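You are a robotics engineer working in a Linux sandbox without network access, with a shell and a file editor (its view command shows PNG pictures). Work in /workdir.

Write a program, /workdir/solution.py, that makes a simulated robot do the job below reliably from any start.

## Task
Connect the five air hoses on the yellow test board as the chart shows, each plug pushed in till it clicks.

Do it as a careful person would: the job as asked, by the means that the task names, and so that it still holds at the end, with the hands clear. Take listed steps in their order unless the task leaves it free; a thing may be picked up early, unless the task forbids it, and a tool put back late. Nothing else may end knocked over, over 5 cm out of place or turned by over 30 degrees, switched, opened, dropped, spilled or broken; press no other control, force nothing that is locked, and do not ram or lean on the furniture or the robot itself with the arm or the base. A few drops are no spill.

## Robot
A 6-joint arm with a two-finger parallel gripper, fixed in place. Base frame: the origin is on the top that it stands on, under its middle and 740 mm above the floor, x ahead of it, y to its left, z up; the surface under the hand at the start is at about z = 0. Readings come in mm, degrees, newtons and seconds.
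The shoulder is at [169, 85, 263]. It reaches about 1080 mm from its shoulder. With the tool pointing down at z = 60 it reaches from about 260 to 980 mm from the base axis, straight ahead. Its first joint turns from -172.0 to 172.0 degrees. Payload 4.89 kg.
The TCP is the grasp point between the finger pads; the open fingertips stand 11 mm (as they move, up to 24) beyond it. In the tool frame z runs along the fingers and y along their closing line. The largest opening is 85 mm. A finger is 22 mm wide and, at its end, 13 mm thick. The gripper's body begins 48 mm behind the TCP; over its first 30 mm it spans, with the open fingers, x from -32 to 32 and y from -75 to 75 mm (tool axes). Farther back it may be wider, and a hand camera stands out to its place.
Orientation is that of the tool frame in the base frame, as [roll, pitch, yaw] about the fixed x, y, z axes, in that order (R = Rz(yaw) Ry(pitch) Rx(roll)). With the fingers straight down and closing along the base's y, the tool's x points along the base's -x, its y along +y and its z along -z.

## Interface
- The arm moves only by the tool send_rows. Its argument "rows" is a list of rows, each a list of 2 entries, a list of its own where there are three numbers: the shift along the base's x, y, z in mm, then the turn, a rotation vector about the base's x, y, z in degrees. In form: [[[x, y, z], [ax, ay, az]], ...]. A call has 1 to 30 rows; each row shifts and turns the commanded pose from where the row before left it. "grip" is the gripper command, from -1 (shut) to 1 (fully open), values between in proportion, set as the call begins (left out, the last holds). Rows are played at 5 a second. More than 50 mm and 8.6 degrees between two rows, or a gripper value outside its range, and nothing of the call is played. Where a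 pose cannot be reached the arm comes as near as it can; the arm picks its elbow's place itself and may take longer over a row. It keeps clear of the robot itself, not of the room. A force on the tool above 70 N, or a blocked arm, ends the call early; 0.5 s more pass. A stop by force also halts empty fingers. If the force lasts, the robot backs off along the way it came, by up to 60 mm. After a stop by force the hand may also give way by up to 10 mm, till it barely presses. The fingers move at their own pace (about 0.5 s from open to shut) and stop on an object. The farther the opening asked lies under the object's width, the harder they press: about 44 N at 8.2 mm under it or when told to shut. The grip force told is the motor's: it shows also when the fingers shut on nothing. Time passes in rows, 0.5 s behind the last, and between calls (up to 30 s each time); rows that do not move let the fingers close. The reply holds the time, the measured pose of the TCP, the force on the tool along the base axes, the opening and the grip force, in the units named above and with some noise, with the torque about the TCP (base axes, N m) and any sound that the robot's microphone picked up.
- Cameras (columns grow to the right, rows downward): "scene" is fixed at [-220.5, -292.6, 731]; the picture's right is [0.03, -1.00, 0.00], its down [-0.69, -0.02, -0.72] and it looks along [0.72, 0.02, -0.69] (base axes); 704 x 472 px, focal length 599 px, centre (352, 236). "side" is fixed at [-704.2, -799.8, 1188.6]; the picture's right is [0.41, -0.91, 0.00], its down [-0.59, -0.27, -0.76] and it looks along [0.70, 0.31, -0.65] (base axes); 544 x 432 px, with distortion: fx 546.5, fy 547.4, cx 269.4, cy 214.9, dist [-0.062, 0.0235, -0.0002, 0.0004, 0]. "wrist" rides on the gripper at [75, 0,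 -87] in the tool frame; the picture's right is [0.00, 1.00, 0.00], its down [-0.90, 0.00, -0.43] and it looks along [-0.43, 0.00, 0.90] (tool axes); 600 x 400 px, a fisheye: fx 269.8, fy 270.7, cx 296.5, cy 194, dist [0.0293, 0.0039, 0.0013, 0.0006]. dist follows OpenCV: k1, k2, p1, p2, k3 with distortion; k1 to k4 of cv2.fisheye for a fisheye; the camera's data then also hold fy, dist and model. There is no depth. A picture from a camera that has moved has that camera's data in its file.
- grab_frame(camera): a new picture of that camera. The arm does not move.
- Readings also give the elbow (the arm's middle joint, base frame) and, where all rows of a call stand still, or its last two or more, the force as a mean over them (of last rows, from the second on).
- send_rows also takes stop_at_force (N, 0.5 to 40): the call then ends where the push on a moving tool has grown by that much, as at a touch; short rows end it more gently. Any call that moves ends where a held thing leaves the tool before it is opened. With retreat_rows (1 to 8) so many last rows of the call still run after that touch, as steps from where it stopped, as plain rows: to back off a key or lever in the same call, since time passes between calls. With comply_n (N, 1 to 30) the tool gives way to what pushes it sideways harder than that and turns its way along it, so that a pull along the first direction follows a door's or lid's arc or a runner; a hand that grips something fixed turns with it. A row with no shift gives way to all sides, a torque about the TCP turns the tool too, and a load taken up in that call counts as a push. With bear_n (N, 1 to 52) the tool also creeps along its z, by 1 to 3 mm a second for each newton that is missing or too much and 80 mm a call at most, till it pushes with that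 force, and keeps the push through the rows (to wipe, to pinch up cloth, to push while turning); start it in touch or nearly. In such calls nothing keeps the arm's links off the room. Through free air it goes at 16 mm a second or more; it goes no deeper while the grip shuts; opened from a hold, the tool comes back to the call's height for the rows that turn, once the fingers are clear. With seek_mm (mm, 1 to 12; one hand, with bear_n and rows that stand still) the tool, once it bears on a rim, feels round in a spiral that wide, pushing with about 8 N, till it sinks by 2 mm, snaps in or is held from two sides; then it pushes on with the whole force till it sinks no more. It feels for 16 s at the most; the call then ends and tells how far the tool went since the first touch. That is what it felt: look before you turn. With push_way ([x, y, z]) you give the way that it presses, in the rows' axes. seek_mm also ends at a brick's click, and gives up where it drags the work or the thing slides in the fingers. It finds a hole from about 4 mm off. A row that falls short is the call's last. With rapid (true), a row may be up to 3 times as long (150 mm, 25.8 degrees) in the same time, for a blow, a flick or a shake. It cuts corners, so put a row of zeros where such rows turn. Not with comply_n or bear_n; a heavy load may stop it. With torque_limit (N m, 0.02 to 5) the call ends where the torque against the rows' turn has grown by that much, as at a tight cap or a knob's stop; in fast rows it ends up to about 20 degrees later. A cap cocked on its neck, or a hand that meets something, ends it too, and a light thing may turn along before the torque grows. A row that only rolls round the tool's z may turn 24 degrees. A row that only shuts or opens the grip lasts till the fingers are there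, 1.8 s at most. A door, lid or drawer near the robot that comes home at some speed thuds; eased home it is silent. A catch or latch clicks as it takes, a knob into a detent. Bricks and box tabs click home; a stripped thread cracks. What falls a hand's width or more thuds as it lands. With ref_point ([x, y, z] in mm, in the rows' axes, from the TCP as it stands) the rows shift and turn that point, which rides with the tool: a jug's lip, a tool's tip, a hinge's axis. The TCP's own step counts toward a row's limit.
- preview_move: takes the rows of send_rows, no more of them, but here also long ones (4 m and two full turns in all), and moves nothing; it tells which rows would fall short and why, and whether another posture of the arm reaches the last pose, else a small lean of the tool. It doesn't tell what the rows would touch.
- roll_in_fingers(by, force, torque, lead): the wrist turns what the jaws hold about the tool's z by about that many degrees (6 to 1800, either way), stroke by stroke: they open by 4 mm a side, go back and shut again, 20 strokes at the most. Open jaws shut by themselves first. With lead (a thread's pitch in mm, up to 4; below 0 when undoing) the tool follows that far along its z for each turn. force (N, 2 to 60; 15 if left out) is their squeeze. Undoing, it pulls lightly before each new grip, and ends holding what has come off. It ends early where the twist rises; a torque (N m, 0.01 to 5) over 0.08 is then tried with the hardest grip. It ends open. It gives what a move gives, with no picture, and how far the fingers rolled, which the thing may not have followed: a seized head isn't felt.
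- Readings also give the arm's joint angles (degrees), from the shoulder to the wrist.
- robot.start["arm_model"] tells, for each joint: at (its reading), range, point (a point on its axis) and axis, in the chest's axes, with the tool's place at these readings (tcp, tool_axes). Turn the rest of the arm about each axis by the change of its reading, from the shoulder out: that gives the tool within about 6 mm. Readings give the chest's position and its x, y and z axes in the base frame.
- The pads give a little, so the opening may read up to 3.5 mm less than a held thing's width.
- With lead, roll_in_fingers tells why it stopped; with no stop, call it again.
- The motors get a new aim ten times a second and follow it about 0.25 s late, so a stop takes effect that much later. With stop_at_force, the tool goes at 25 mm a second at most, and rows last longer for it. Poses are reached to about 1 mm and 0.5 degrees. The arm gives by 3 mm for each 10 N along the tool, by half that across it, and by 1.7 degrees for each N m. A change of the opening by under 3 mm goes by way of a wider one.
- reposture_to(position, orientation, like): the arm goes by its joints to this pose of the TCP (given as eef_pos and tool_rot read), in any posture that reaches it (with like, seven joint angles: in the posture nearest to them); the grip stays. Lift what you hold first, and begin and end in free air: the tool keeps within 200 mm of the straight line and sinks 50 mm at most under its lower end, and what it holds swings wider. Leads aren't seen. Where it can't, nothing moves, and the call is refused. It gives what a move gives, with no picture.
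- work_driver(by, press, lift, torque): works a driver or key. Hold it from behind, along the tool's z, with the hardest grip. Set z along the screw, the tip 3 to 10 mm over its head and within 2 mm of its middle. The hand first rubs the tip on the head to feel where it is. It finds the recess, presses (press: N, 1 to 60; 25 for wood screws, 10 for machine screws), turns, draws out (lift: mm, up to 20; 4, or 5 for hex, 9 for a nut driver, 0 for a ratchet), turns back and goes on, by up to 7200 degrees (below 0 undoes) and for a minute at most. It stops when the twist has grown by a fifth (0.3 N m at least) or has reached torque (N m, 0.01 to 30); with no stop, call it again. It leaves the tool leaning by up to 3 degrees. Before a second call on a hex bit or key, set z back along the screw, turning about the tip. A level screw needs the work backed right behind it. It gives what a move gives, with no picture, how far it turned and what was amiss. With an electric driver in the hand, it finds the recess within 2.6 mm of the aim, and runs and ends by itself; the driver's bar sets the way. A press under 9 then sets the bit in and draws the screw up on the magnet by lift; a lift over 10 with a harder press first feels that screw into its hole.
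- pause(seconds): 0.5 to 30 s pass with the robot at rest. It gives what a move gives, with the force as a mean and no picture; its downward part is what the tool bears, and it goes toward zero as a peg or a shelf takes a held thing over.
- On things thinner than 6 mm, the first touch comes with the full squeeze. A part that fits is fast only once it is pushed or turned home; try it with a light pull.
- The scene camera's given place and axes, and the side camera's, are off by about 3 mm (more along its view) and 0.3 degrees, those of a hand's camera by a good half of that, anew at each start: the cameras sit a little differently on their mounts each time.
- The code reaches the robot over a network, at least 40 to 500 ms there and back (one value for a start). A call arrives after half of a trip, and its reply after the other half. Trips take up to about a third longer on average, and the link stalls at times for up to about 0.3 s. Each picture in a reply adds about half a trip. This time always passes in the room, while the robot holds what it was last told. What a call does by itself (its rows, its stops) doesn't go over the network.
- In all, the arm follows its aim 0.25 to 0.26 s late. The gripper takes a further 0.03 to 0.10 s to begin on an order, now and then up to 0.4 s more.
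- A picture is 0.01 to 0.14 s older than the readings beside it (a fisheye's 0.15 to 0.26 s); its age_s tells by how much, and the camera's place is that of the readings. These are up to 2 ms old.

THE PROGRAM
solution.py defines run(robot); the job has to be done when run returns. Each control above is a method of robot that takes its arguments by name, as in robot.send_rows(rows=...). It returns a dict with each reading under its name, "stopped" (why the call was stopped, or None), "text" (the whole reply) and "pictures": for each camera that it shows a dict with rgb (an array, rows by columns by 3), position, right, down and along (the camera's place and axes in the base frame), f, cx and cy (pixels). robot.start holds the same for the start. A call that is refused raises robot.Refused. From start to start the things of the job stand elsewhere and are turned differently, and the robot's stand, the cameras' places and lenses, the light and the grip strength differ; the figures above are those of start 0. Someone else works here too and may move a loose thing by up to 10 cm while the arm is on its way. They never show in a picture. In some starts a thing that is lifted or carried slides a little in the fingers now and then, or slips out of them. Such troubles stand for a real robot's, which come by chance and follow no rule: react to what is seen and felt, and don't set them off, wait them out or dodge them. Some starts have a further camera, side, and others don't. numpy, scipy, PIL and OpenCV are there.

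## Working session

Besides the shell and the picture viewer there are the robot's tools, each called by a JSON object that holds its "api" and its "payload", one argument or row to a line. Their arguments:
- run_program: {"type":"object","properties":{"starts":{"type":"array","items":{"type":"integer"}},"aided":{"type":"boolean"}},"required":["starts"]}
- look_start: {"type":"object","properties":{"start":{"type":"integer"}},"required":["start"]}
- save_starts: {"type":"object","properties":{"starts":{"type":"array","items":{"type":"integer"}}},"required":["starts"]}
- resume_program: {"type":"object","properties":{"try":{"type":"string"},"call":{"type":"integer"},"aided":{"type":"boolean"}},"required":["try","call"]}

Start 0 reads:
time_s: 0.0
eef_pos: [494.3, -339.0, 299.4]
tool_rot: [-180.0, 0.0, -180.0]
force: [-0.3, 1.0, -0.3]
torque: [-0.02, 0.01, -0.01]
opening: 85.2
grasp_force: 0.0
joint angles: [-52.1, 9.3, 0.0, 101.8, 111.1, 90.0, -52.1]
elbow: [109.2, -49.0, 679.6]
chest position: [0.1, -0.0, 263.0]
chest axes: [[1.0, 0.0, 0.0], [0.0, 1.0, 0.0], [0.0, 0.0, 1.0]]
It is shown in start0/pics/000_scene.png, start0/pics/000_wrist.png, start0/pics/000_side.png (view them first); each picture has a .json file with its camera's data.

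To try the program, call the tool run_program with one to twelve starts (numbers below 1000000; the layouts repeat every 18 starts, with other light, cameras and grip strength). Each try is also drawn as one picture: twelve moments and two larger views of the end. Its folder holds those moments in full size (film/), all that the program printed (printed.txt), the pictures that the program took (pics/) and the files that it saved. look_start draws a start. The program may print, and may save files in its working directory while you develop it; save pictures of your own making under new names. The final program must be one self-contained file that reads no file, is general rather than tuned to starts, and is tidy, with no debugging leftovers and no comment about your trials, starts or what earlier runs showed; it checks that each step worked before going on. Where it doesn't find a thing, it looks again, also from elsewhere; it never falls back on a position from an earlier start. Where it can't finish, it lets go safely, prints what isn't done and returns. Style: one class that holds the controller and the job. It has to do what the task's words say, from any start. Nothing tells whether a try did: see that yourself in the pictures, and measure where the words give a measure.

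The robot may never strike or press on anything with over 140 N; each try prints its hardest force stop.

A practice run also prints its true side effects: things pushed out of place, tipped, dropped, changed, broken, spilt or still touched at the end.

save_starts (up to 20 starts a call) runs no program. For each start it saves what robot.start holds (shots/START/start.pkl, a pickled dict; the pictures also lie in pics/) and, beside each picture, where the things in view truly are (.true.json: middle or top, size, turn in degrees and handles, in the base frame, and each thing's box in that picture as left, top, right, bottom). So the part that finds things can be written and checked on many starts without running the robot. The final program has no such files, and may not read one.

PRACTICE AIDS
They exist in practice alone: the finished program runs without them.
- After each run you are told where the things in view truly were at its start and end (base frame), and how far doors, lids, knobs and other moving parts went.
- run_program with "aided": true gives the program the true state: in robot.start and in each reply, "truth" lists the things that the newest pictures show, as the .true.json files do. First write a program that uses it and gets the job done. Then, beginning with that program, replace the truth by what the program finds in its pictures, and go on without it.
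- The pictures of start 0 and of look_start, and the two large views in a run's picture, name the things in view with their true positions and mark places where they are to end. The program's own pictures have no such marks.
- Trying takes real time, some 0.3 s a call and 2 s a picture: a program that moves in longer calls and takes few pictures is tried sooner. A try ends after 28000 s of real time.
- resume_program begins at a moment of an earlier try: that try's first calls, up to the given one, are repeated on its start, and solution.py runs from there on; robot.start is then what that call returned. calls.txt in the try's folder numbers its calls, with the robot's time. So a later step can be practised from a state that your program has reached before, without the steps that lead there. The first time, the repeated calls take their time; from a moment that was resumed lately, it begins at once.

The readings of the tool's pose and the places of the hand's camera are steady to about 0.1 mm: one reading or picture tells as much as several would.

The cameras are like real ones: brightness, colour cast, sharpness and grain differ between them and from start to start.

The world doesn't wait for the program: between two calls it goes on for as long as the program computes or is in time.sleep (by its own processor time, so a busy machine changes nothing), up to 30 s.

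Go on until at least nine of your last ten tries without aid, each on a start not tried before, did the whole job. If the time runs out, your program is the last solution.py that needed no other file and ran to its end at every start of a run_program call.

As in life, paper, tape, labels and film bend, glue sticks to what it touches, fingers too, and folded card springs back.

```bash
cd /workdir && ls -laR . | head -50 && cat start0/pics/*.json && nproc && free -g && python3 -V && pip list 2>/dev/null
```

```text
.:
total 16
drwxr-xr-x  4 agent agent 4096 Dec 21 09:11 .
drwxr-xr-x 22 root  root  4096 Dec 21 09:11 ..
drwxr-xr-x  2 agent agent 4096 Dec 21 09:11 pics
drwxr-xr-x  3 agent agent 4096 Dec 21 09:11 start0

./pics:
total 8
drwxr-xr-x 2 agent agent 4096 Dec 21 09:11 .
drwxr-xr-x 4 agent agent 4096 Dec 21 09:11 ..

./start0:
total 12
drwxr-xr-x 3 agent agent 4096 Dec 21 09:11 .
drwxr-xr-x 4 agent agent 4096 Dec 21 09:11 ..
drwxr-xr-x 2 agent agent 4096 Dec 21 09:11 pics

./start0/pics:
total 1088
drwxr-xr-x 2 agent agent   4096 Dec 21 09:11 .
drwxr-xr-x 3 agent agent   4096 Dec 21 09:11 ..
-rw-r--r-- 1 agent agent    195 Jan  1  1970 000_scene.json
-rw-r--r-- 1 agent agent 430314 Jan  1  1970 000_scene.png
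-rw-r--r-- 1 agent agent    274 Jan  1  1970 000_side.json
-rw-r--r-- 1 agent agent 318714 Jan  1  1970 000_side.png
-rw-r--r-- 1 agent agent    265 Jan  1  1970 000_wrist.json
-rw-r--r-- 1 agent agent 337539 Jan  1  1970 000_wrist.png
{"position": [-220.5, -292.6, 731.0], "right": [0.0319, -0.9995, 0.0], "down": [-0.6943, -0.0222, -0.7194], "along": [0.719, 0.023, -0.6946], "f": 598.6, "cx": 352.0, "cy": 236.0, "age_s": 0.081}{"position": [-704.2, -799.8, 1188.6], "right": [0.4108, -0.9117, 0.0], "down": [-0.589, -0.2654, -0.7633], "along": [0.6959, 0.3135, -0.646], "f": 546.5, "cx": 269.4, "cy": 214.9, "fy": 547.4, "dist": [-0.062, 0.0235, -0.0002, 0.0004, 0], "model": "radial", "age_s": 0.082}{"position": [418.8, -338.5, 386.9], "right": [0.0011, 1.0, 0.0], "down": [0.9024, -0.001, 0.4308], "along": [0.4308, -0.0004, -0.9024], "f": 269.8, "cx": 296.5, "cy": 194.0, "fy": 270.7, "dist": [0.0293, 0.0039, 0.0013, 0.0006], "model": "fisheye", "age_s": 0.242}2
               total        used        free      shared  buff/cache   available
Mem:               3           0           3           0           0           3
Swap:              0           0           0
Python 3.13.15
```

View /workdir/start0/pics/000_scene.png

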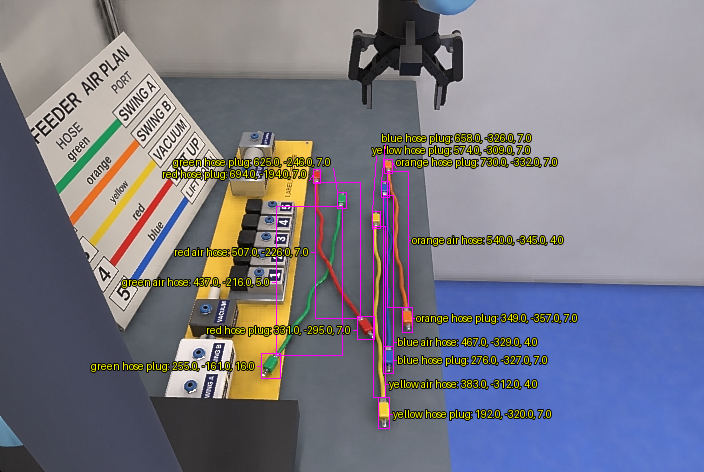

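View /workdir/start0/pics/000_wrist.png

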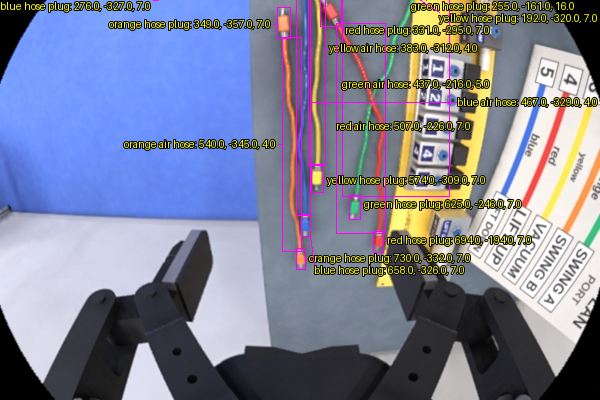

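View /workdir/start0/pics/000_side.png

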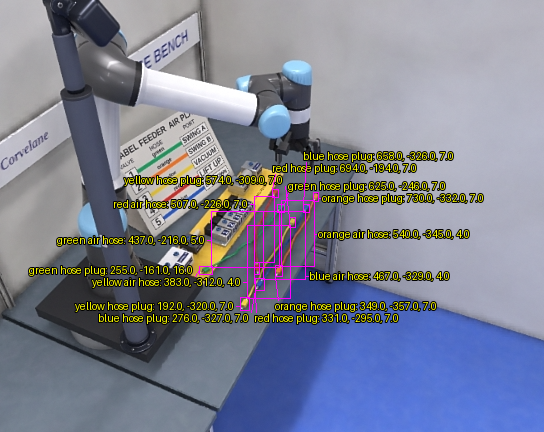

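{"api": "save_starts", "payload": {
  "starts": [0,1,2,3,4,5,6,7,8,9,10,11,12,13,14,15,16,17]
}}

```text
shots/0: start.pkl, pics/000_scene.true.json, pics/000_wrist.true.json, pics/000_side.true.json
shots/1: start.pkl, pics/000_scene.true.json, pics/000_wrist.true.json, pics/000_side.true.json
shots/2: start.pkl, pics/000_scene.true.json, pics/000_wrist.true.json, pics/000_side.true.json
shots/3: start.pkl, pics/000_scene.true.json, pics/000_wrist.true.json, pics/000_side.true.json
shots/4: start.pkl, pics/000_scene.true.json, pics/000_wrist.true.json, pics/000_side.true.json
shots/5: start.pkl, pics/000_scene.true.json, pics/000_wrist.true.json, pics/000_side.true.json
shots/6: start.pkl, pics/000_scene.true.json, pics/000_wrist.true.json, pics/000_side.true.json
shots/7: start.pkl, pics/000_scene.true.json, pics/000_wrist.true.json, pics/000_side.true.json
shots/8: start.pkl, pics/000_scene.true.json, pics/000_wrist.true.json, pics/000_side.true.json
shots/9: start.pkl, pics/000_scene.true.json, pics/000_wrist.true.json, pics/000_side.true.json
shots/10: start.pkl, pics/000_scene.true.json, pics/000_wrist.true.json, pics/000_side.true.json
shots/11: start.pkl, pics/000_scene.true.json, pics/000_wrist.true.json, pics/000_side.true.json
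shots/12: start.pkl, pics/000_scene.true.json, pics/000_wrist.true.json, pics/000_side.true.json
shots/13: start.pkl, pics/000_scene.true.json, pics/000_wrist.true.json, pics/000_side.true.json
shots/14: start.pkl, pics/000_scene.true.json, pics/000_wrist.true.json, pics/000_side.true.json
shots/15: start.pkl, pics/000_scene.true.json, pics/000_wrist.true.json, pics/000_side.true.json
shots/16: start.pkl, pics/000_scene.true.json, pics/000_wrist.true.json, pics/000_side.true.json
shots/17: start.pkl, pics/000_scene.true.json, pics/000_wrist.true.json, pics/000_side.true.json
```

```bash
cd /workdir && ls shots/0 shots/0/pics && cat shots/0/pics/000_scene.true.json && python3 -c "
import pickle, numpy as np
d=pickle.load(open('shots/0/start.pkl','rb'))
def show(d,ind=0):
    for k,v in d.items():
        if isinstance(v,dict): print(' '*ind+k); show(v,ind+2)
        elif isinstance(v,np.ndarray) and v.size>20: print(' '*ind+k,v.shape,v.dtype)
        else: print(' '*ind+k,v)
show(d)
"
python3 -c "
import cv2,numpy as np
for g in range(3):
    ims=[cv2.imread(f'shots/{i}/pics/000_scene.png') for i in range(g*6,g*6+6)]
    print([i.shape for i in ims])
    cv2.imwrite(f'/tmp/m{g}.png',np.vstack([np.hstack(ims[0:2]),np.hstack(ims[2:4]),np.hstack(ims[4:6])]))
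"
```

```text
shots/0:
pics
start.pkl

shots/0/pics:
000_scene.json
000_scene.png
000_scene.true.json
000_side.json
000_side.png
000_side.true.json
000_wrist.json
000_wrist.png
000_wrist.true.json
{"time_s": 0.0, "things": [{"name": "green air hose", "centre": [437.0, -216.0, 5.0], "corners": [[606.0, -245.0, 7.0], [606.0, -245.0, 7.0], [273.0, -168.0, 15.0], [273.0, -168.0, 15.0]], "top_z": 15.0, "box": [276, 206, 342, 355]}, {"name": "green hose plug", "centre": [255.0, -161.0, 16.0], "size": [14.0, 14.0, 42.0], "yaw": 158.0, "tilt": 94, "foot_top_z": [7.0, 24.0], "box": [261, 353, 280, 378]}, {"name": "green hose plug", "centre": [625.0, -246.0, 7.0], "size": [14.0, 14.0, 42.0], "yaw": 173.0, "tilt": 90, "foot_top_z": [0.0, 14.0], "box": [337, 192, 346, 208]}, {"name": "orange air hose", "centre": [540.0, -345.0, 4.0], "corners": [[368.0, -356.0, 7.0], [711.0, -334.0, 7.0], [711.0, -334.0, 7.0], [368.0, -356.0, 7.0]], "top_z": 7.0, "box": [387, 171, 408, 307]}, {"name": "orange hose plug", "centre": [349.0, -357.0, 7.0], "size": [14.0, 14.0, 42.0], "yaw": 179.0, "tilt": 90, "foot_top_z": [0.0, 14.0], "box": [402, 307, 412, 332]}, {"name": "orange hose plug", "centre": [730.0, -332.0, 7.0], "size": [14.0, 14.0, 42.0], "yaw": -179.0, "tilt": 90, "foot_top_z": [0.0, 14.0], "box": [384, 159, 392, 173]}, {"name": "yellow air hose", "centre": [383.0, -312.0, 4.0], "corners": [[211.0, -319.0, 7.0], [555.0, -308.0, 7.0], [555.0, -308.0, 7.0], [211.0, -319.0, 7.0]], "top_z": 7.0, "box": [373, 226, 385, 397]}, {"name": "yellow hose plug", "centre": [192.0, -320.0, 7.0], "size": [14.0, 14.0, 42.0], "yaw": 177.0, "tilt": 90, "foot_top_z": [0.0, 14.0], "box": [378, 397, 389, 428]}, {"name": "yellow hose plug", "centre": [574.0, -309.0, 7.0], "size": [14.0, 14.0, 42.0], "yaw": 176.0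, "tilt": 90, "foot_top_z": [0.0, 14.0], "box": [372, 211, 380, 228]}, {"name": "red air hose", "centre": [507.0, -226.0, 7.0], "corners": [[348.0, -286.0, 8.0], [675.0, -195.0, 7.0], [675.0, -195.0, 7.0], [348.0, -286.0, 8.0]], "top_z": 9.0, "box": [315, 182, 360, 318]}, {"name": "red hose plug", "centre": [331.0, -295.0, 7.0], "size": [14.0, 14.0, 42.0], "yaw": 30.0, "tilt": 89, "foot_top_z": [0.0, 15.0], "box": [357, 316, 374, 339]}, {"name": "red hose plug", "centre": [694.0, -194.0, 7.0], "size": [14.0, 14.0, 42.0], "yaw": -178.0, "tilt": 90, "foot_top_z": [0.0, 14.0], "box": [313, 169, 320, 183]}, {"name": "blue air hose", "centre": [467.0, -329.0, 4.0], "corners": [[295.0, -328.0, 7.0], [639.0, -326.0, 7.0], [639.0, -326.0, 7.0], [295.0, -328.0, 7.0]], "top_z": 7.0, "box": [383, 195, 393, 346]}, {"name": "blue hose plug", "centre": [276.0, -327.0, 7.0], "size": [14.0, 14.0, 42.0], "yaw": -176.0, "tilt": 90, "foot_top_z": [0.0, 14.0], "box": [383, 346, 393, 373]}, {"name": "blue hose plug", "centre": [658.0, -326.0, 7.0], "size": [14.0, 14.0, 42.0], "yaw": 171.0, "tilt": 90, "foot_top_z": [0.0, 14.0], "box": [381, 181, 389, 197]}]}stopped None
text time_s: 0.0
eef_pos: [494.3, -339.0, 299.4]
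tool_rot: [-180.0, 0.0, -180.0]
force: [-0.3, 1.0, -0.3]
torque: [-0.02, 0.01, -0.01]
opening: 85.2
grasp_force: 0.0
joint angles: [-52.1, 9.3, 0.0, 101.8, 111.1, 90.0, -52.1]
elbow: [109.2, -49.0, 679.6]
chest position: [0.1, -0.0, 263.0]
chest axes: [[1.0, 0.0, 0.0], [0.0, 1.0, 0.0], [0.0, 0.0, 1.0]]
time_s 0.0
eef_pos [494.3, -339.0, 299.4]
tool_rot [-180.0, 0.0, -180.0]
force [-0.3, 1.0, -0.3]
torque [-0.02, 0.01, -0.01]
opening 85.2
grasp_force 0.0
joint angles [-52.1, 9.3, 0.0, 101.8, 111.1, 90.0, -52.1]
elbow [109.2, -49.0, 679.6]
chest position [0.1, -0.0, 263.0]
chest axes [[1.0, 0.0, 0.0], [0.0, 1.0, 0.0], [0.0, 0.0, 1.0]]
pictures
  scene
    position [-220.5 -292.6  731. ]
    right [ 0.0319 -0.9995  0.    ]
    down [-0.6943 -0.0222 -0.7194]
    along [ 0.719   0.023  -0.6946]
    f 598.6
    cx 352.0
    cy 236.0
    age_s 0.081
    rgb (472, 704, 3) uint8
  wrist
    position [ 418.8 -338.5  386.9]
    right [0.0011 1.     0.    ]
    down [ 0.9024 -0.001   0.4308]
    along [ 4.308e-01 -4.000e-04 -9.024e-01]
    f 269.8
    cx 296.5
    cy 194.0
    fy 270.7
    dist [0.0293 0.0039 0.0013 0.0006]
    model fisheye
    age_s 0.242
    rgb (400, 600, 3) uint8
  side
    position [-704.2 -799.8 1188.6]
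    right [ 0.4108 -0.9117  0.    ]
    down [-0.589  -0.2654 -0.7633]
    along [ 0.6959  0.3135 -0.646 ]
    f 546.5
    cx 269.4
    cy 214.9
    fy 547.4
    dist [-0.062   0.0235 -0.0002  0.0004  0.    ]
    model radial
    age_s 0.082
    rgb (432, 544, 3) uint8
arm_model
  at [-52.05, 9.29, 0.0, 101.77, 111.06, 90.0, -52.05]
  range [[-170.0, 170.0], [-95.0, 112.0], [0.0, 0.0], [2.0, 164.0], [-66.0, 273.0], [-170.0, 170.0], [-175.0, 175.0]]
  point [[60.0, 0.0, 0.0], [168.8, 84.9, 0.0], [168.8, 84.9, 0.0], [107.7, -49.8, 419.5], [332.7, -338.3, 278.6], [432.8, -260.2, 278.6], [494.3, -339.1, 178.6]]
  axis [[0.0, 0.0, 1.0], [0.7886, 0.6149, 0.0], [0.0, 0.0, 0.0], [0.7886, 0.6149, 0.0], [-0.7886, -0.6149, 0.0], [-0.6149, 0.7886, 0.0], [0.0, 0.0, -1.0]]
  slides [False, False, False, False, False, False, False]
  tcp [494.3, -339.1, 36.5]
  tool_axes [[-1.0, 0.0, 0.0], [0.0, 1.0, 0.0], [0.0, 0.0, -1.0]]
[(472, 704, 3), (472, 704, 3), (472, 704, 3), (472, 704, 3), (472, 704, 3), (472, 704, 3)]
[(472, 704, 3), (472, 704, 3), (472, 704, 3), (472, 704, 3), (472, 704, 3), (472, 704, 3)]
[(472, 704, 3), (472, 704, 3), (472, 704, 3), (472, 704, 3), (472, 704, 3), (472, 704, 3)]
```

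View /tmp/m0.png

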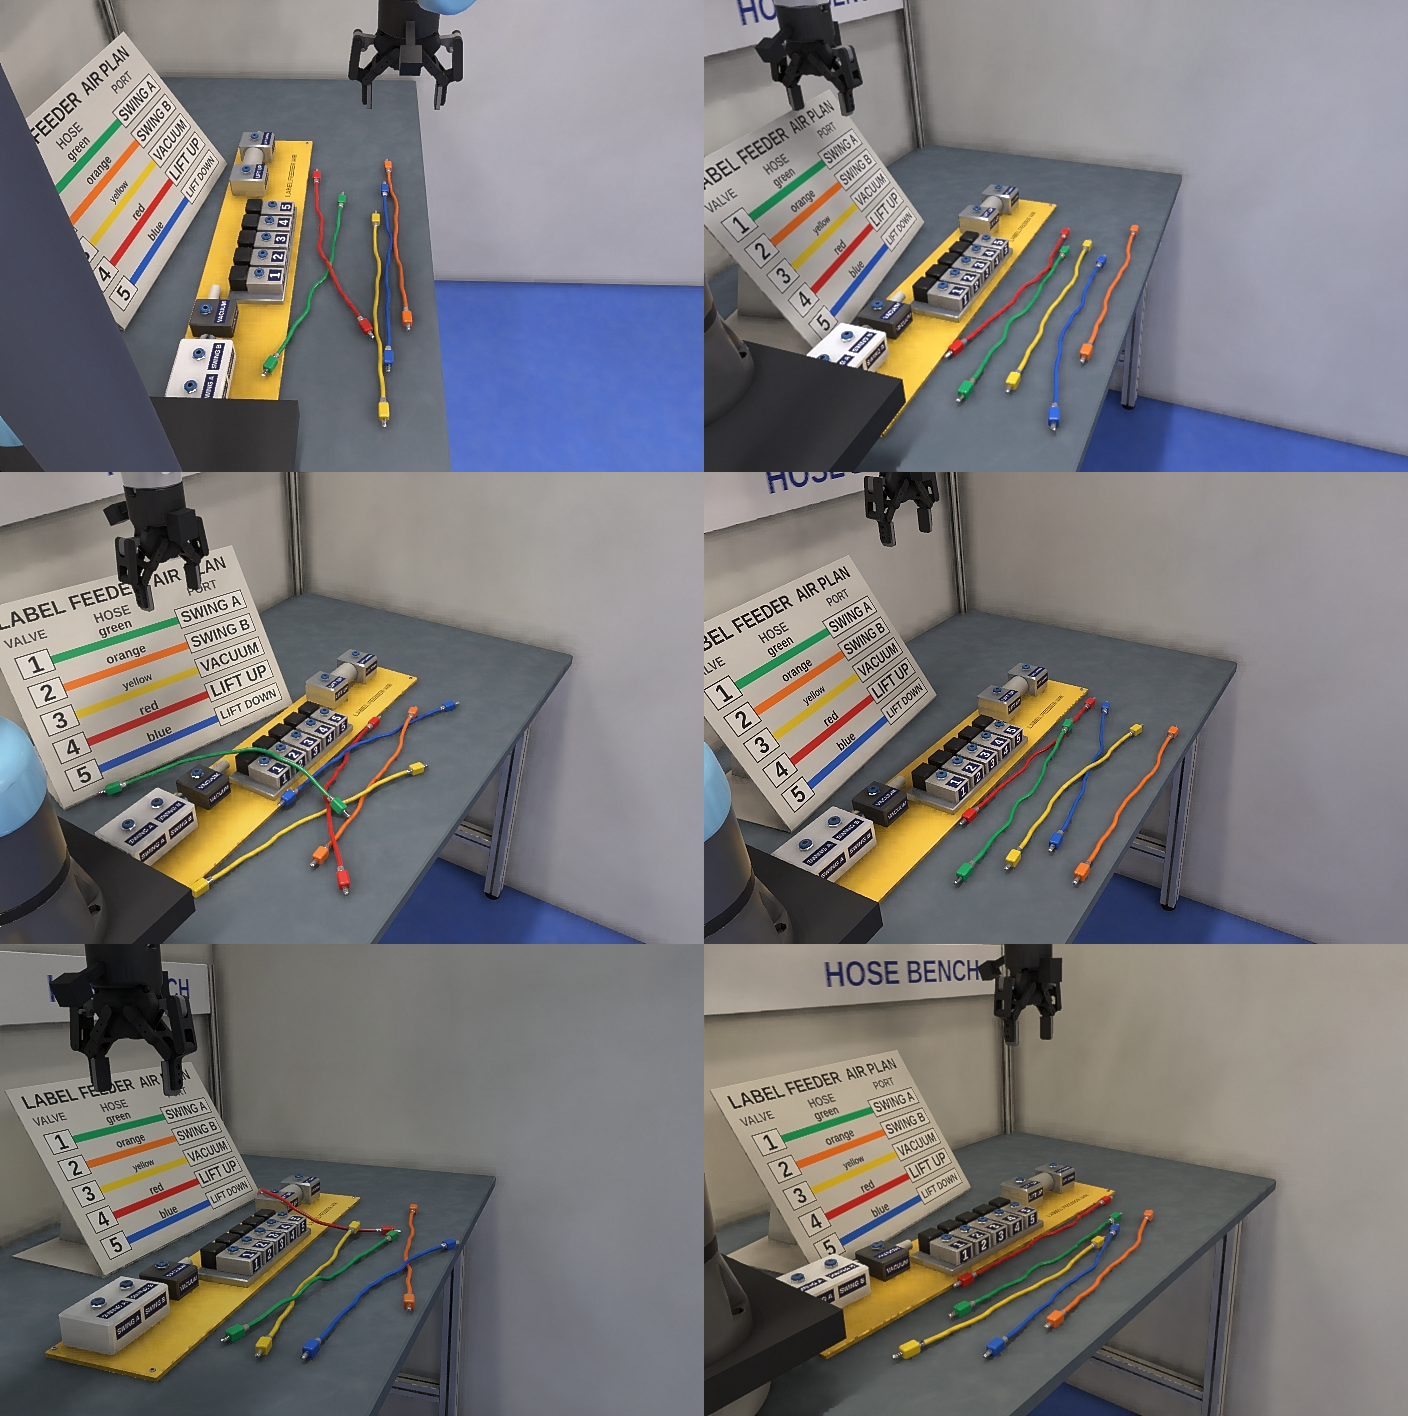

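View /tmp/m1.png

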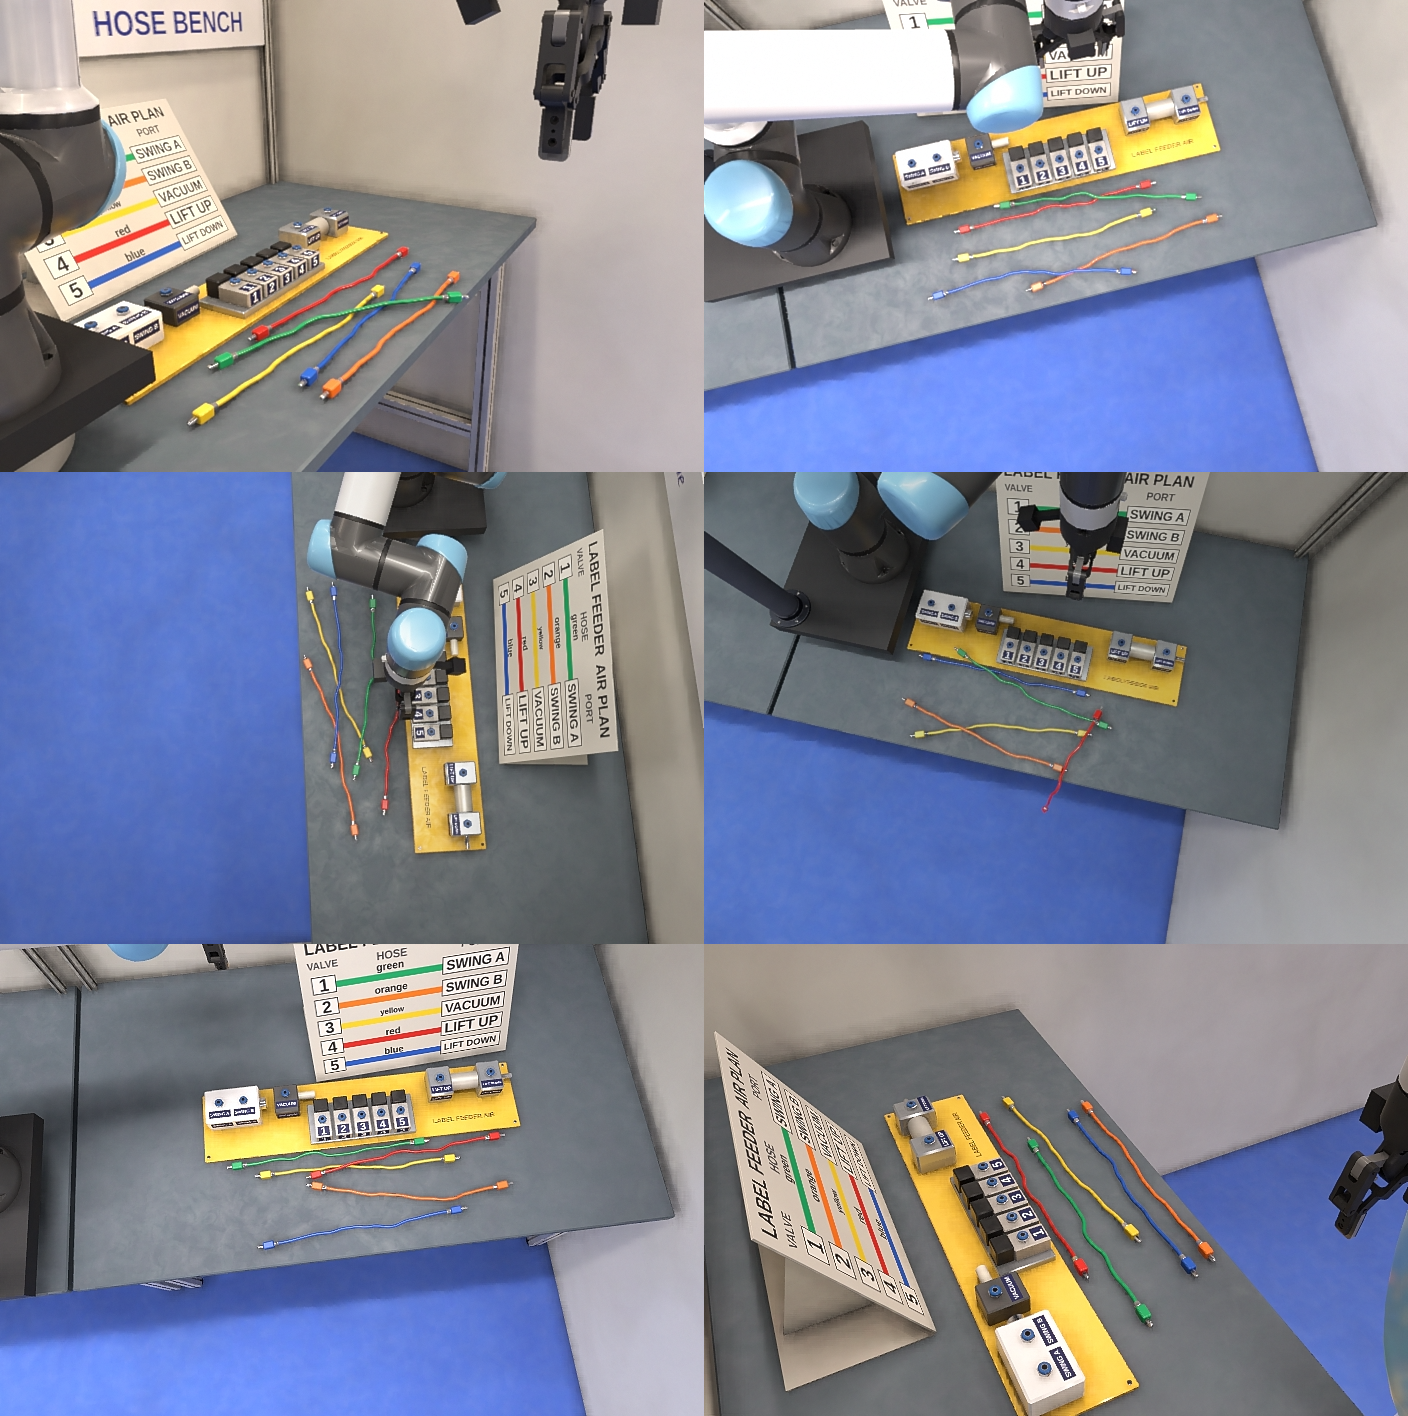

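View /tmp/m2.png

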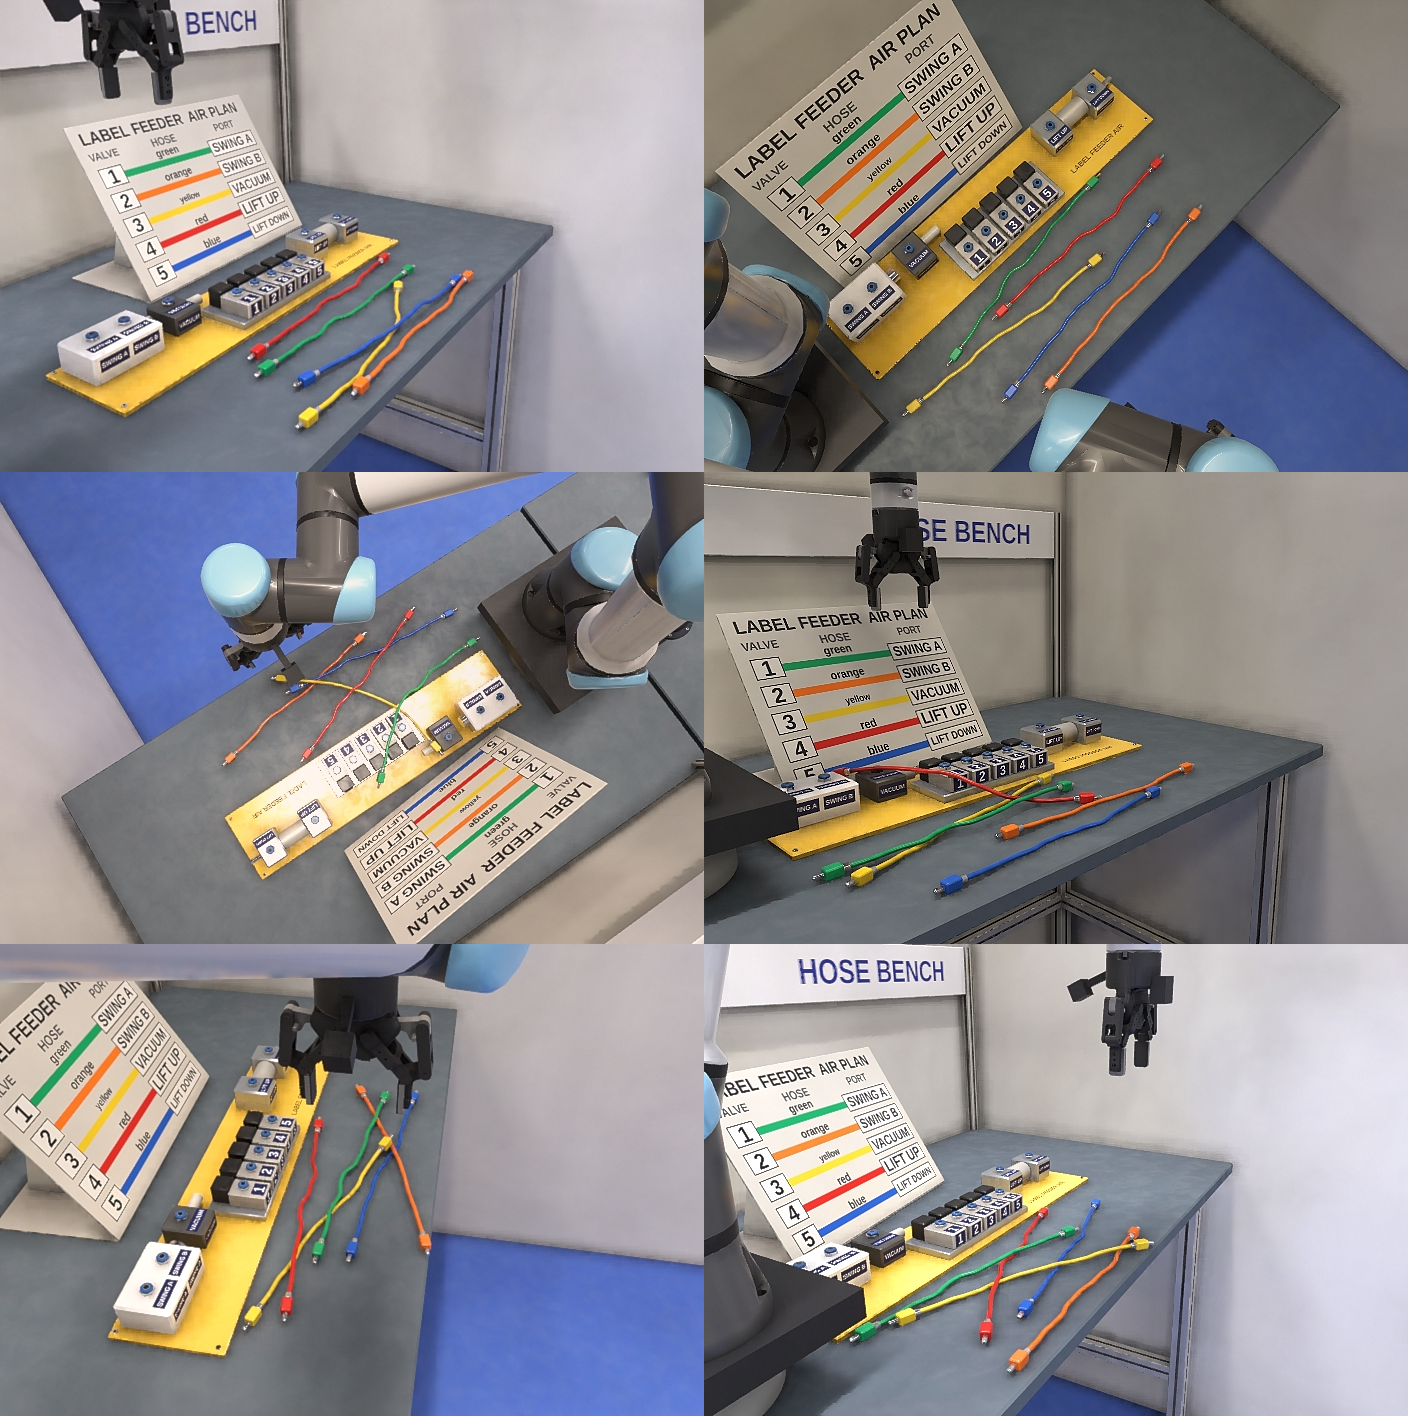

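```bash
cd /workdir && python3 -c "
import pickle, json, numpy as np
for i in range(18):
    d=pickle.load(open(f'shots/{i}/start.pkl','rb'))
    print(i,d['eef_pos'],d['tool_rot'],d['joint angles'],d['chest position'],list(d['pictures']), d['pictures']['wrist']['rgb'].shape, d['pictures']['wrist']['f'])
    T={}
    for c in ['scene','side','wrist']:
        for t in json.load(open(f'shots/{i}/pics/000_{c}.true.json'))['things']:
            T[(t['name'],tuple(t['centre']))]=t
    s=''
    for k,t in sorted(T.items()):
        if 'plug' in t['name']: s+=' %s%s y%d t%d;'%(t['name'][0],[int(v) for v in t['centre']],t['yaw'],t['tilt'])
        elif 'hose' not in t['name']: print(t)
    print('   ',s)
"

```

```text
0 [494.3, -339.0, 299.4] [-180.0, 0.0, -180.0] [-52.1, 9.3, 0.0, 101.8, 111.1, 90.0, -52.1] [0.1, -0.0, 263.0] ['scene', 'wrist', 'side'] (400, 600, 3) 269.8
     b[276, -327, 7] y-176 t90; b[658, -326, 7] y171 t90; g[255, -161, 16] y158 t94; g[625, -246, 7] y173 t90; o[349, -357, 7] y179 t90; o[730, -332, 7] y-179 t90; r[331, -295, 7] y30 t89; r[694, -194, 7] y-178 t90; y[192, -320, 7] y177 t90; y[574, -309, 7] y176 t90;
1 [493.3, 109.2, 280.0] [180.0, 0.0, 180.0] [-3.3, -4.0, 0.0, 118.8, 114.9, 90.0, -3.3] [0.1, -0.1, 263.1] ['scene', 'wrist', 'side'] (400, 600, 3) 269.8
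{'name': 'air plan chart', 'centre': [431.0, 107.0, 133.0], 'size': [420.0, 193.0, 265.0], 'yaw': 10.0, 'tilt': 0, 'foot_top_z': [0.0, 265.0], 'box': [179, -122, 442, 363]}
     b[237, -360, 7] y-149 t90; b[615, -324, 7] y152 t90; g[245, -237, 7] y-179 t90; g[627, -252, 7] y175 t90; o[366, -364, 7] y175 t90; o[748, -355, 7] y-178 t90; r[317, -187, 7] y170 t90; r[695, -232, 7] y176 t90; y[280, -289, 7] y174 t90; y[662, -285, 7] y176 t90;
2 [-131.2, 416.4, 275.7] [-179.9, -0.1, -180.0] [97.6, -1.9, 0.0, 117.6, 115.5, 89.9, 97.6] [-0.1, 0.2, 263.0] ['scene', 'wrist', 'side'] (400, 600, 3) 269.8
{'name': 'air plan chart', 'centre': [-222.0, 431.0, 133.0], 'size': [420.0, 193.0, 265.0], 'yaw': 74.0, 'tilt': 0, 'foot_top_z': [0.0, 265.0], 'box': [-24, -61, 617, 181]}
     b[82, 382, 14] y-180 t90; b[173, 748, 7] y-113 t91; g[-158, 267, 10] y3 t80; g[156, 406, 14] y36 t70; o[127, 693, 8] y73 t87; o[183, 316, 7] y-88 t91; r[84, 630, 7] y-92 t90; r[234, 295, 8] y133 t84; y[86, 191, 7] y-88 t90; y[208, 552, 8] y63 t86;
3 [-145.6, 594.1, 337.9] [-180.0, 0.0, 180.0] [96.8, 18.1, 0.0, 84.7, 102.8, 90.0, 96.7] [0.1, -0.2, 262.9] ['scene', 'wrist', 'side'] (400, 600, 3) 269.8
{'name': 'air plan chart', 'centre': [-242.0, 438.0, 133.0], 'size': [420.0, 193.0, 265.0], 'yaw': 98.0, 'tilt': 0, 'foot_top_z': [0.0, 265.0], 'box': [-24, -90, 413, 164]}
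     b[135, 760, 7] y-81 t90; b[221, 389, 7] y-77 t90; g[105, 662, 14] y-64 t93; g[144, 283, 7] y-96 t90; o[275, 733, 7] y-94 t90; o[278, 351, 7] y-96 t90; r[85, 380, 7] y-73 t90; r[104, 762, 7] y-112 t90; y[187, 333, 7] y-74 t90; y[215, 712, 7] y79 t89;
4 [502.5, 142.3, 301.4] [-180.0, 0.0, -180.0] [1.1, -2.6, 0.0, 114.2, 111.6, 90.0, 1.1] [0.1, 0.1, 263.0] ['scene', 'wrist', 'side'] (400, 600, 3) 269.8
{'name': 'air plan chart', 'centre': [812.0, 381.0, 133.0], 'size': [420.0, 193.0, 265.0], 'yaw': -5.0, 'tilt': 0, 'foot_top_z': [0.0, 265.0], 'box': [338, 184, 586, 447]}
     b[506, -59, 7] y-168 t90; b[873, -144, 8] y-29 t87; g[507, 41, 7] y72 t89; g[879, -46, 7] y-101 t90; o[655, -135, 7] y-173 t90; o[1026, -44, 7] y-174 t90; r[899, -34, 7] y-72 t88; r[998, 259, 12] y-171 t63; y[493, -6, 7] y128 t90; y[872, 18, 18] y-131 t97;
5 [8.6, 634.3, 314.7] [-180.0, 0.0, 180.0] [82.5, 19.9, 0.0, 85.7, 105.7, 90.0, 82.5] [0.0, 0.2, 263.0] ['scene', 'wrist', 'side'] (400, 600, 3) 269.8
{'name': 'air plan chart', 'centre': [-222.0, 447.0, 133.0], 'size': [420.0, 193.0, 265.0], 'yaw': 102.0, 'tilt': 0, 'foot_top_z': [0.0, 265.0], 'box': [-19, -128, 333, 116]}
     b[169, 649, 7] y-68 t90; b[226, 273, 7] y-77 t90; g[135, 314, 7] y-98 t90; g[144, 696, 7] y-93 t90; o[186, 738, 7] y-72 t90; o[248, 362, 7] y-94 t90; r[84, 376, 7] y-83 t90; r[87, 758, 7] y-109 t90; y[147, 212, 7] y-110 t90; y[171, 592, 7] y-120 t90;
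6 [499.9, 267.4, 324.9] [180.0, 0.0, -180.0] [16.2, 3.2, 0.0, 104.6, 107.9, 90.0, 16.2] [-0.1, 0.0, 262.9] ['scene', 'wrist', 'side'] (400, 600, 3) 269.8
     b[198, 671, 7] y-107 t90; b[228, 290, 7] y-73 t90; g[113, 269, 7] y-83 t90; g[301, 589, 7] y14 t86; o[264, 282, 7] y-88 t90; o[270, 664, 7] y-91 t90; r[109, 350, 7] y-85 t90; r[147, 730, 7] y-104 t90; y[167, 172, 7] y-84 t90; y[186, 553, 7] y-92 t91;
7 [-43.0, 514.5, 331.1] [180.0, 0.0, 180.0] [86.5, 4.3, 0.0, 102.5, 106.9, 90.0, 86.5] [-0.0, 0.2, 263.2] ['scene', 'wrist', 'side'] (400, 600, 3) 269.8
{'name': 'air plan chart', 'centre': [-204.0, 440.0, 133.0], 'size': [420.0, 193.0, 265.0], 'yaw': 80.0, 'tilt': 0, 'foot_top_z': [0.0, 265.0], 'box': [-22, -90, 564, 142]}
     b[232, 182, 7] y-48 t90; b[274, 558, 7] y74 t87; g[86, 351, 13] y-173 t93; g[158, 725, 7] y-4 t90; o[211, 754, 7] y-107 t90; o[261, 375, 7] y-82 t91; r[112, 642, 7] y-97 t90; r[114, 260, 7] y-68 t90; y[167, 628, 7] y-84 t90; y[170, 246, 7] y-98 t90;
8 [107.4, 501.0, 286.5] [-180.0, 0.0, 180.0] [69.2, 3.6, 0.0, 110.3, 113.9, 90.0, 69.2] [-0.2, 0.0, 263.1] ['scene', 'wrist', 'side'] (400, 600, 3) 269.8
{'name': 'air plan chart', 'centre': [-228.0, 429.0, 133.0], 'size': [420.0, 193.0, 265.0], 'yaw': 86.0, 'tilt': 0, 'foot_top_z': [0.0, 265.0], 'box': [19, -110, 473, 29]}
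     b[219, 221, 7] y-73 t90; b[240, 601, 8] y80 t87; g[132, 255, 7] y-81 t90; g[192, 630, 8] y75 t84; o[202, 757, 7] y-92 t90; o[286, 386, 7] y-67 t90; r[56, 335, 21] y44 t86; r[135, 707, 7] y-120 t90; y[165, 594, 7] y-71 t92; y[274, 228, 7] y-67 t90;
9 [541.0, -75.6, 344.5] [-180.0, 0.0, 180.0] [-24.9, -1.4, 0.0, 106.4, 105.0, 90.0, -24.9] [0.0, 0.0, 263.2] ['scene', 'wrist', 'side'] (400, 600, 3) 269.8
{'name': 'air plan chart', 'centre': [535.0, 145.0, 133.0], 'size': [420.0, 193.0, 265.0], 'yaw': 8.0, 'tilt': 0, 'foot_top_z': [0.0, 265.0], 'box': [341, -115, 609, 347]}
     b[204, -188, 7] y-169 t90; b[586, -196, 7] y166 t90; g[284, -162, 16] y157 t93; g[652, -260, 7] y171 t90; o[196, -305, 7] y-16 t88; o[570, -377, 7] y-131 t90; r[557, -483, -177] y-133 t15; r[633, -237, 11] y-38 t80; y[239, -373, 7] y-159 t90; y[609, -289, 7] y-160 t90;
10 [565.7, 312.0, 291.0] [-180.0, 0.1, 180.0] [18.7, 15.4, 0.0, 95.5, 111.0, 90.0, 18.6] [-0.0, 0.1, 262.9] ['scene', 'wrist', 'side'] (400, 600, 3) 269.8
{'name': 'air plan chart', 'centre': [900.0, 286.0, 133.0], 'size': [420.0, 193.0, 265.0], 'yaw': 3.0, 'tilt': 0, 'foot_top_z': [0.0, 265.0], 'box': [213, 201, 332, 360]}
     b[565, -164, 7] y-165 t90; b[946, -138, 7] y173 t90; g[514, 7, 7] y-174 t90; g[896, 14, 7] y177 t90; o[672, -55, 7] y154 t90; o[1047, -99, 7] y-168 t90; r[672, -32, 8] y10 t86; r[1052, 7, 7] y175 t90; y[570, -19, 7] y-173 t90; y[952, -30, 7] y177 t90;
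11 [400.7, -204.1, 264.0] [180.0, 0.0, 180.0] [-50.6, -10.4, 0.0, 127.0, 116.5, 90.0, -50.6] [-0.0, -0.1, 263.0] ['scene', 'wrist', 'side'] (400, 600, 3) 269.8
     b[581, -135, 7] y-167 t90; b[963, -137, 7] y158 t90; g[537, -35, 7] y179 t90; g[919, -39, 7] y173 t90; o[594, -174, 7] y173 t90; o[976, -172, 7] y176 t90; r[643, 6, 7] y-166 t90; r[1025, 10, 7] y162 t90; y[671, -93, 7] y-180 t90; y[1050, -46, 7] y-177 t90;
12 [540.4, 108.4, 349.1] [-180.0, 0.0, 179.9] [-3.0, -0.8, 0.0, 105.1, 104.3, 90.0, -3.0] [0.0, -0.1, 263.0] ['scene', 'wrist', 'side'] (400, 600, 3) 269.8
{'name': 'air plan chart', 'centre': [827.0, 330.0, 133.0], 'size': [420.0, 193.0, 265.0], 'yaw': 2.0, 'tilt': 0, 'foot_top_z': [0.0, 265.0], 'box': [339, 162, 538, 422]}
     b[567, -113, 7] y-100 t90; b[946, -149, 7] y90 t90; g[560, -55, 7] y180 t90; g[942, -61, 7] y175 t90; o[590, -179, 7] y179 t90; o[972, -160, 7] y-179 t90; r[586, -19, 7] y-164 t90; r[968, 2, 7] y164 t90; y[504, -162, 7] y166 t90; y[870, -80, 7] y-148 t90;
13 [468.9, 353.1, 261.6] [180.0, 0.0, -180.0] [26.5, 10.1, 0.0, 106.9, 117.0, 90.0, 26.5] [-0.0, -0.0, 262.8] ['scene', 'wrist', 'side'] (400, 600, 3) 269.8
     b[207, 667, 7] y-107 t90; b[241, 287, 7] y-72 t90; g[84, 643, 7] y-82 t90; g[135, 265, 7] y-76 t90; o[252, 723, 7] y-90 t90; o[277, 342, 7] y-93 t90; r[137, 367, 7] y-82 t90; r[140, 748, 7] y-95 t90; y[148, 162, 7] y-103 t90; y[186, 542, 7] y-100 t90;
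14 [250.1, 535.1, 265.5] [-180.0, 0.0, 180.0] [56.8, 13.3, 0.0, 102.2, 115.5, 90.0, 56.8] [0.0, -0.0, 263.0] ['scene', 'wrist', 'side'] (400, 600, 3) 269.8
     b[184, 163, 7] y-86 t90; b[227, 543, 7] y82 t87; g[-33, 495, 50] y-166 t82; g[102, 160, 7] y89 t88; o[176, 737, 7] y-77 t90; o[245, 361, 7] y-84 t90; r[94, 596, 7] y110 t87; r[230, 239, 7] y111 t88; y[-44, 363, 40] y-84 t97; y[263, 555, 8] y138 t84;
15 [-189.2, 476.4, 272.3] [-180.0, 0.0, -180.0] [103.2, 9.0, 0.0, 106.4, 115.4, 90.0, 103.2] [-0.2, 0.1, 262.9] ['scene', 'wrist', 'side'] (400, 600, 3) 269.8
{'name': 'air plan chart', 'centre': [-210.0, 414.0, 133.0], 'size': [420.0, 193.0, 265.0], 'yaw': 99.0, 'tilt': 0, 'foot_top_z': [0.0, 265.0], 'box': [-24, 44, 603, 198]}
     b[244, 617, 7] y-109 t90; b[262, 236, 7] y-74 t90; g[135, 543, 8] y96 t82; g[147, 162, 7] y87 t88; o[202, 370, 7] y-99 t90; o[212, 752, 7] y-93 t90; r[-88, 296, 35] y14 t74; r[191, 531, 7] y13 t90; y[85, 549, 7] y-84 t90; y[180, 179, 7] y-73 t90;
16 [583.5, -113.5, 308.0] [180.0, 0.0, -180.0] [-26.7, 6.8, 0.0, 103.3, 110.1, 90.0, -26.7] [0.0, -0.0, 263.1] ['scene', 'wrist', 'side'] (400, 600, 3) 269.8
     b[639, -98, 7] y-171 t90; b[1018, -146, 7] y151 t90; g[629, -53, 8] y-2 t87; g[1009, -94, 8] y-7 t83; o[670, -198, 7] y106 t90; o[1021, -48, 7] y-59 t90; r[530, -33, 8] y6 t86; r[911, 7, 7] y-179 t90; y[509, 6, 7] y177 t90; y[870, -115, 17] y111 t97;
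17 [254.0, 570.4, 279.9] [180.0, 0.0, -180.0] [58.4, 17.0, 0.0, 95.1, 112.1, 90.0, 58.4] [-0.1, -0.1, 263.2] ['scene', 'wrist', 'side'] (400, 600, 3) 269.8
     b[153, 683, 7] y-95 t90; b[231, 309, 7] y-78 t90; g[94, 175, 7] y-70 t90; g[168, 548, 7] y71 t88; o[262, 595, 7] y-88 t91; o[281, 213, 7] y-77 t90; r[91, 601, 7] y-99 t90; r[218, 243, 7] y119 t87; y[112, 223, 7] y-75 t90; y[290, 558, 8] y55 t86;
```

{"api": "look_start", "payload": {
  "start": 9
}}

```text
time_s: 0.0
eef_pos: [541.0, -75.6, 344.5]
tool_rot: [-180.0, 0.0, 180.0]
force: [0.4, 0.4, -0.6]
torque: [0.02, -0.03, -0.02]
opening: 85.3
grasp_force: 0.0
joint angles: [-24.9, -1.4, 0.0, 106.4, 105.0, 90.0, -24.9]
elbow: [52.4, 11.6, 687.7]
chest position: [0.0, 0.0, 263.2]
chest axes: [[1.0, 0.0, 0.0], [0.0, 1.0, 0.0], [0.0, 0.0, 1.0]]
pictures: runs/002_start9/pics/000_scene.png, runs/002_start9/pics/000_wrist.png, runs/002_start9/pics/000_side.png
```

View /workdir/runs/002_start9/pics/000_scene.png

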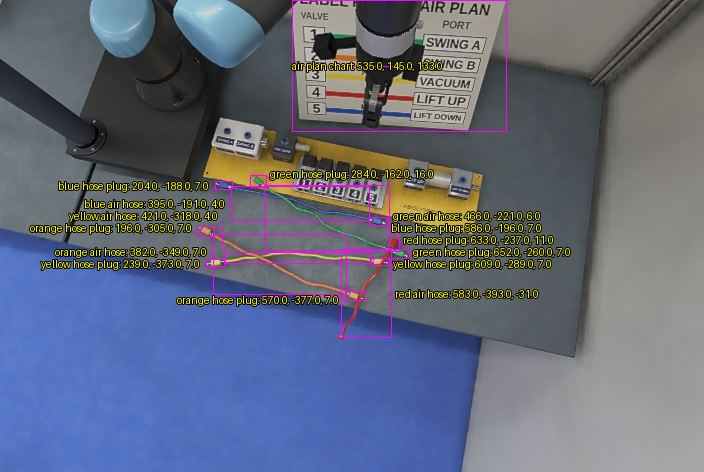

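View /workdir/runs/002_start9/pics/000_side.png

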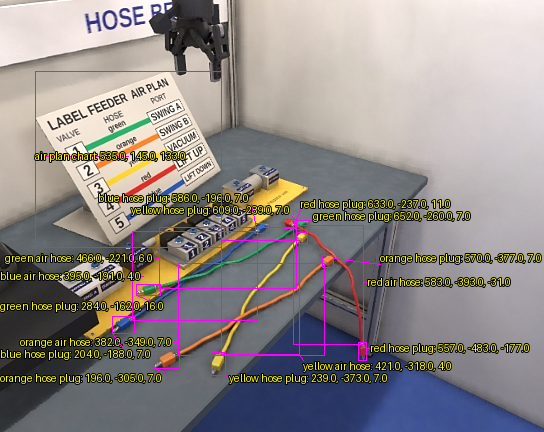

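```bash
cd /workdir && python3 -c "
import cv2,numpy as np
ims=[cv2.imread(f'shots/{i}/pics/000_wrist.png') for i in [1,4,7,8,9,17]]
cv2.imwrite(f'/tmp/m0.png',np.vstack([np.hstack(ims[0:2]),np.hstack(ims[2:4]),np.hstack(ims[4:6])]))
"
```

```text
(no output)
```

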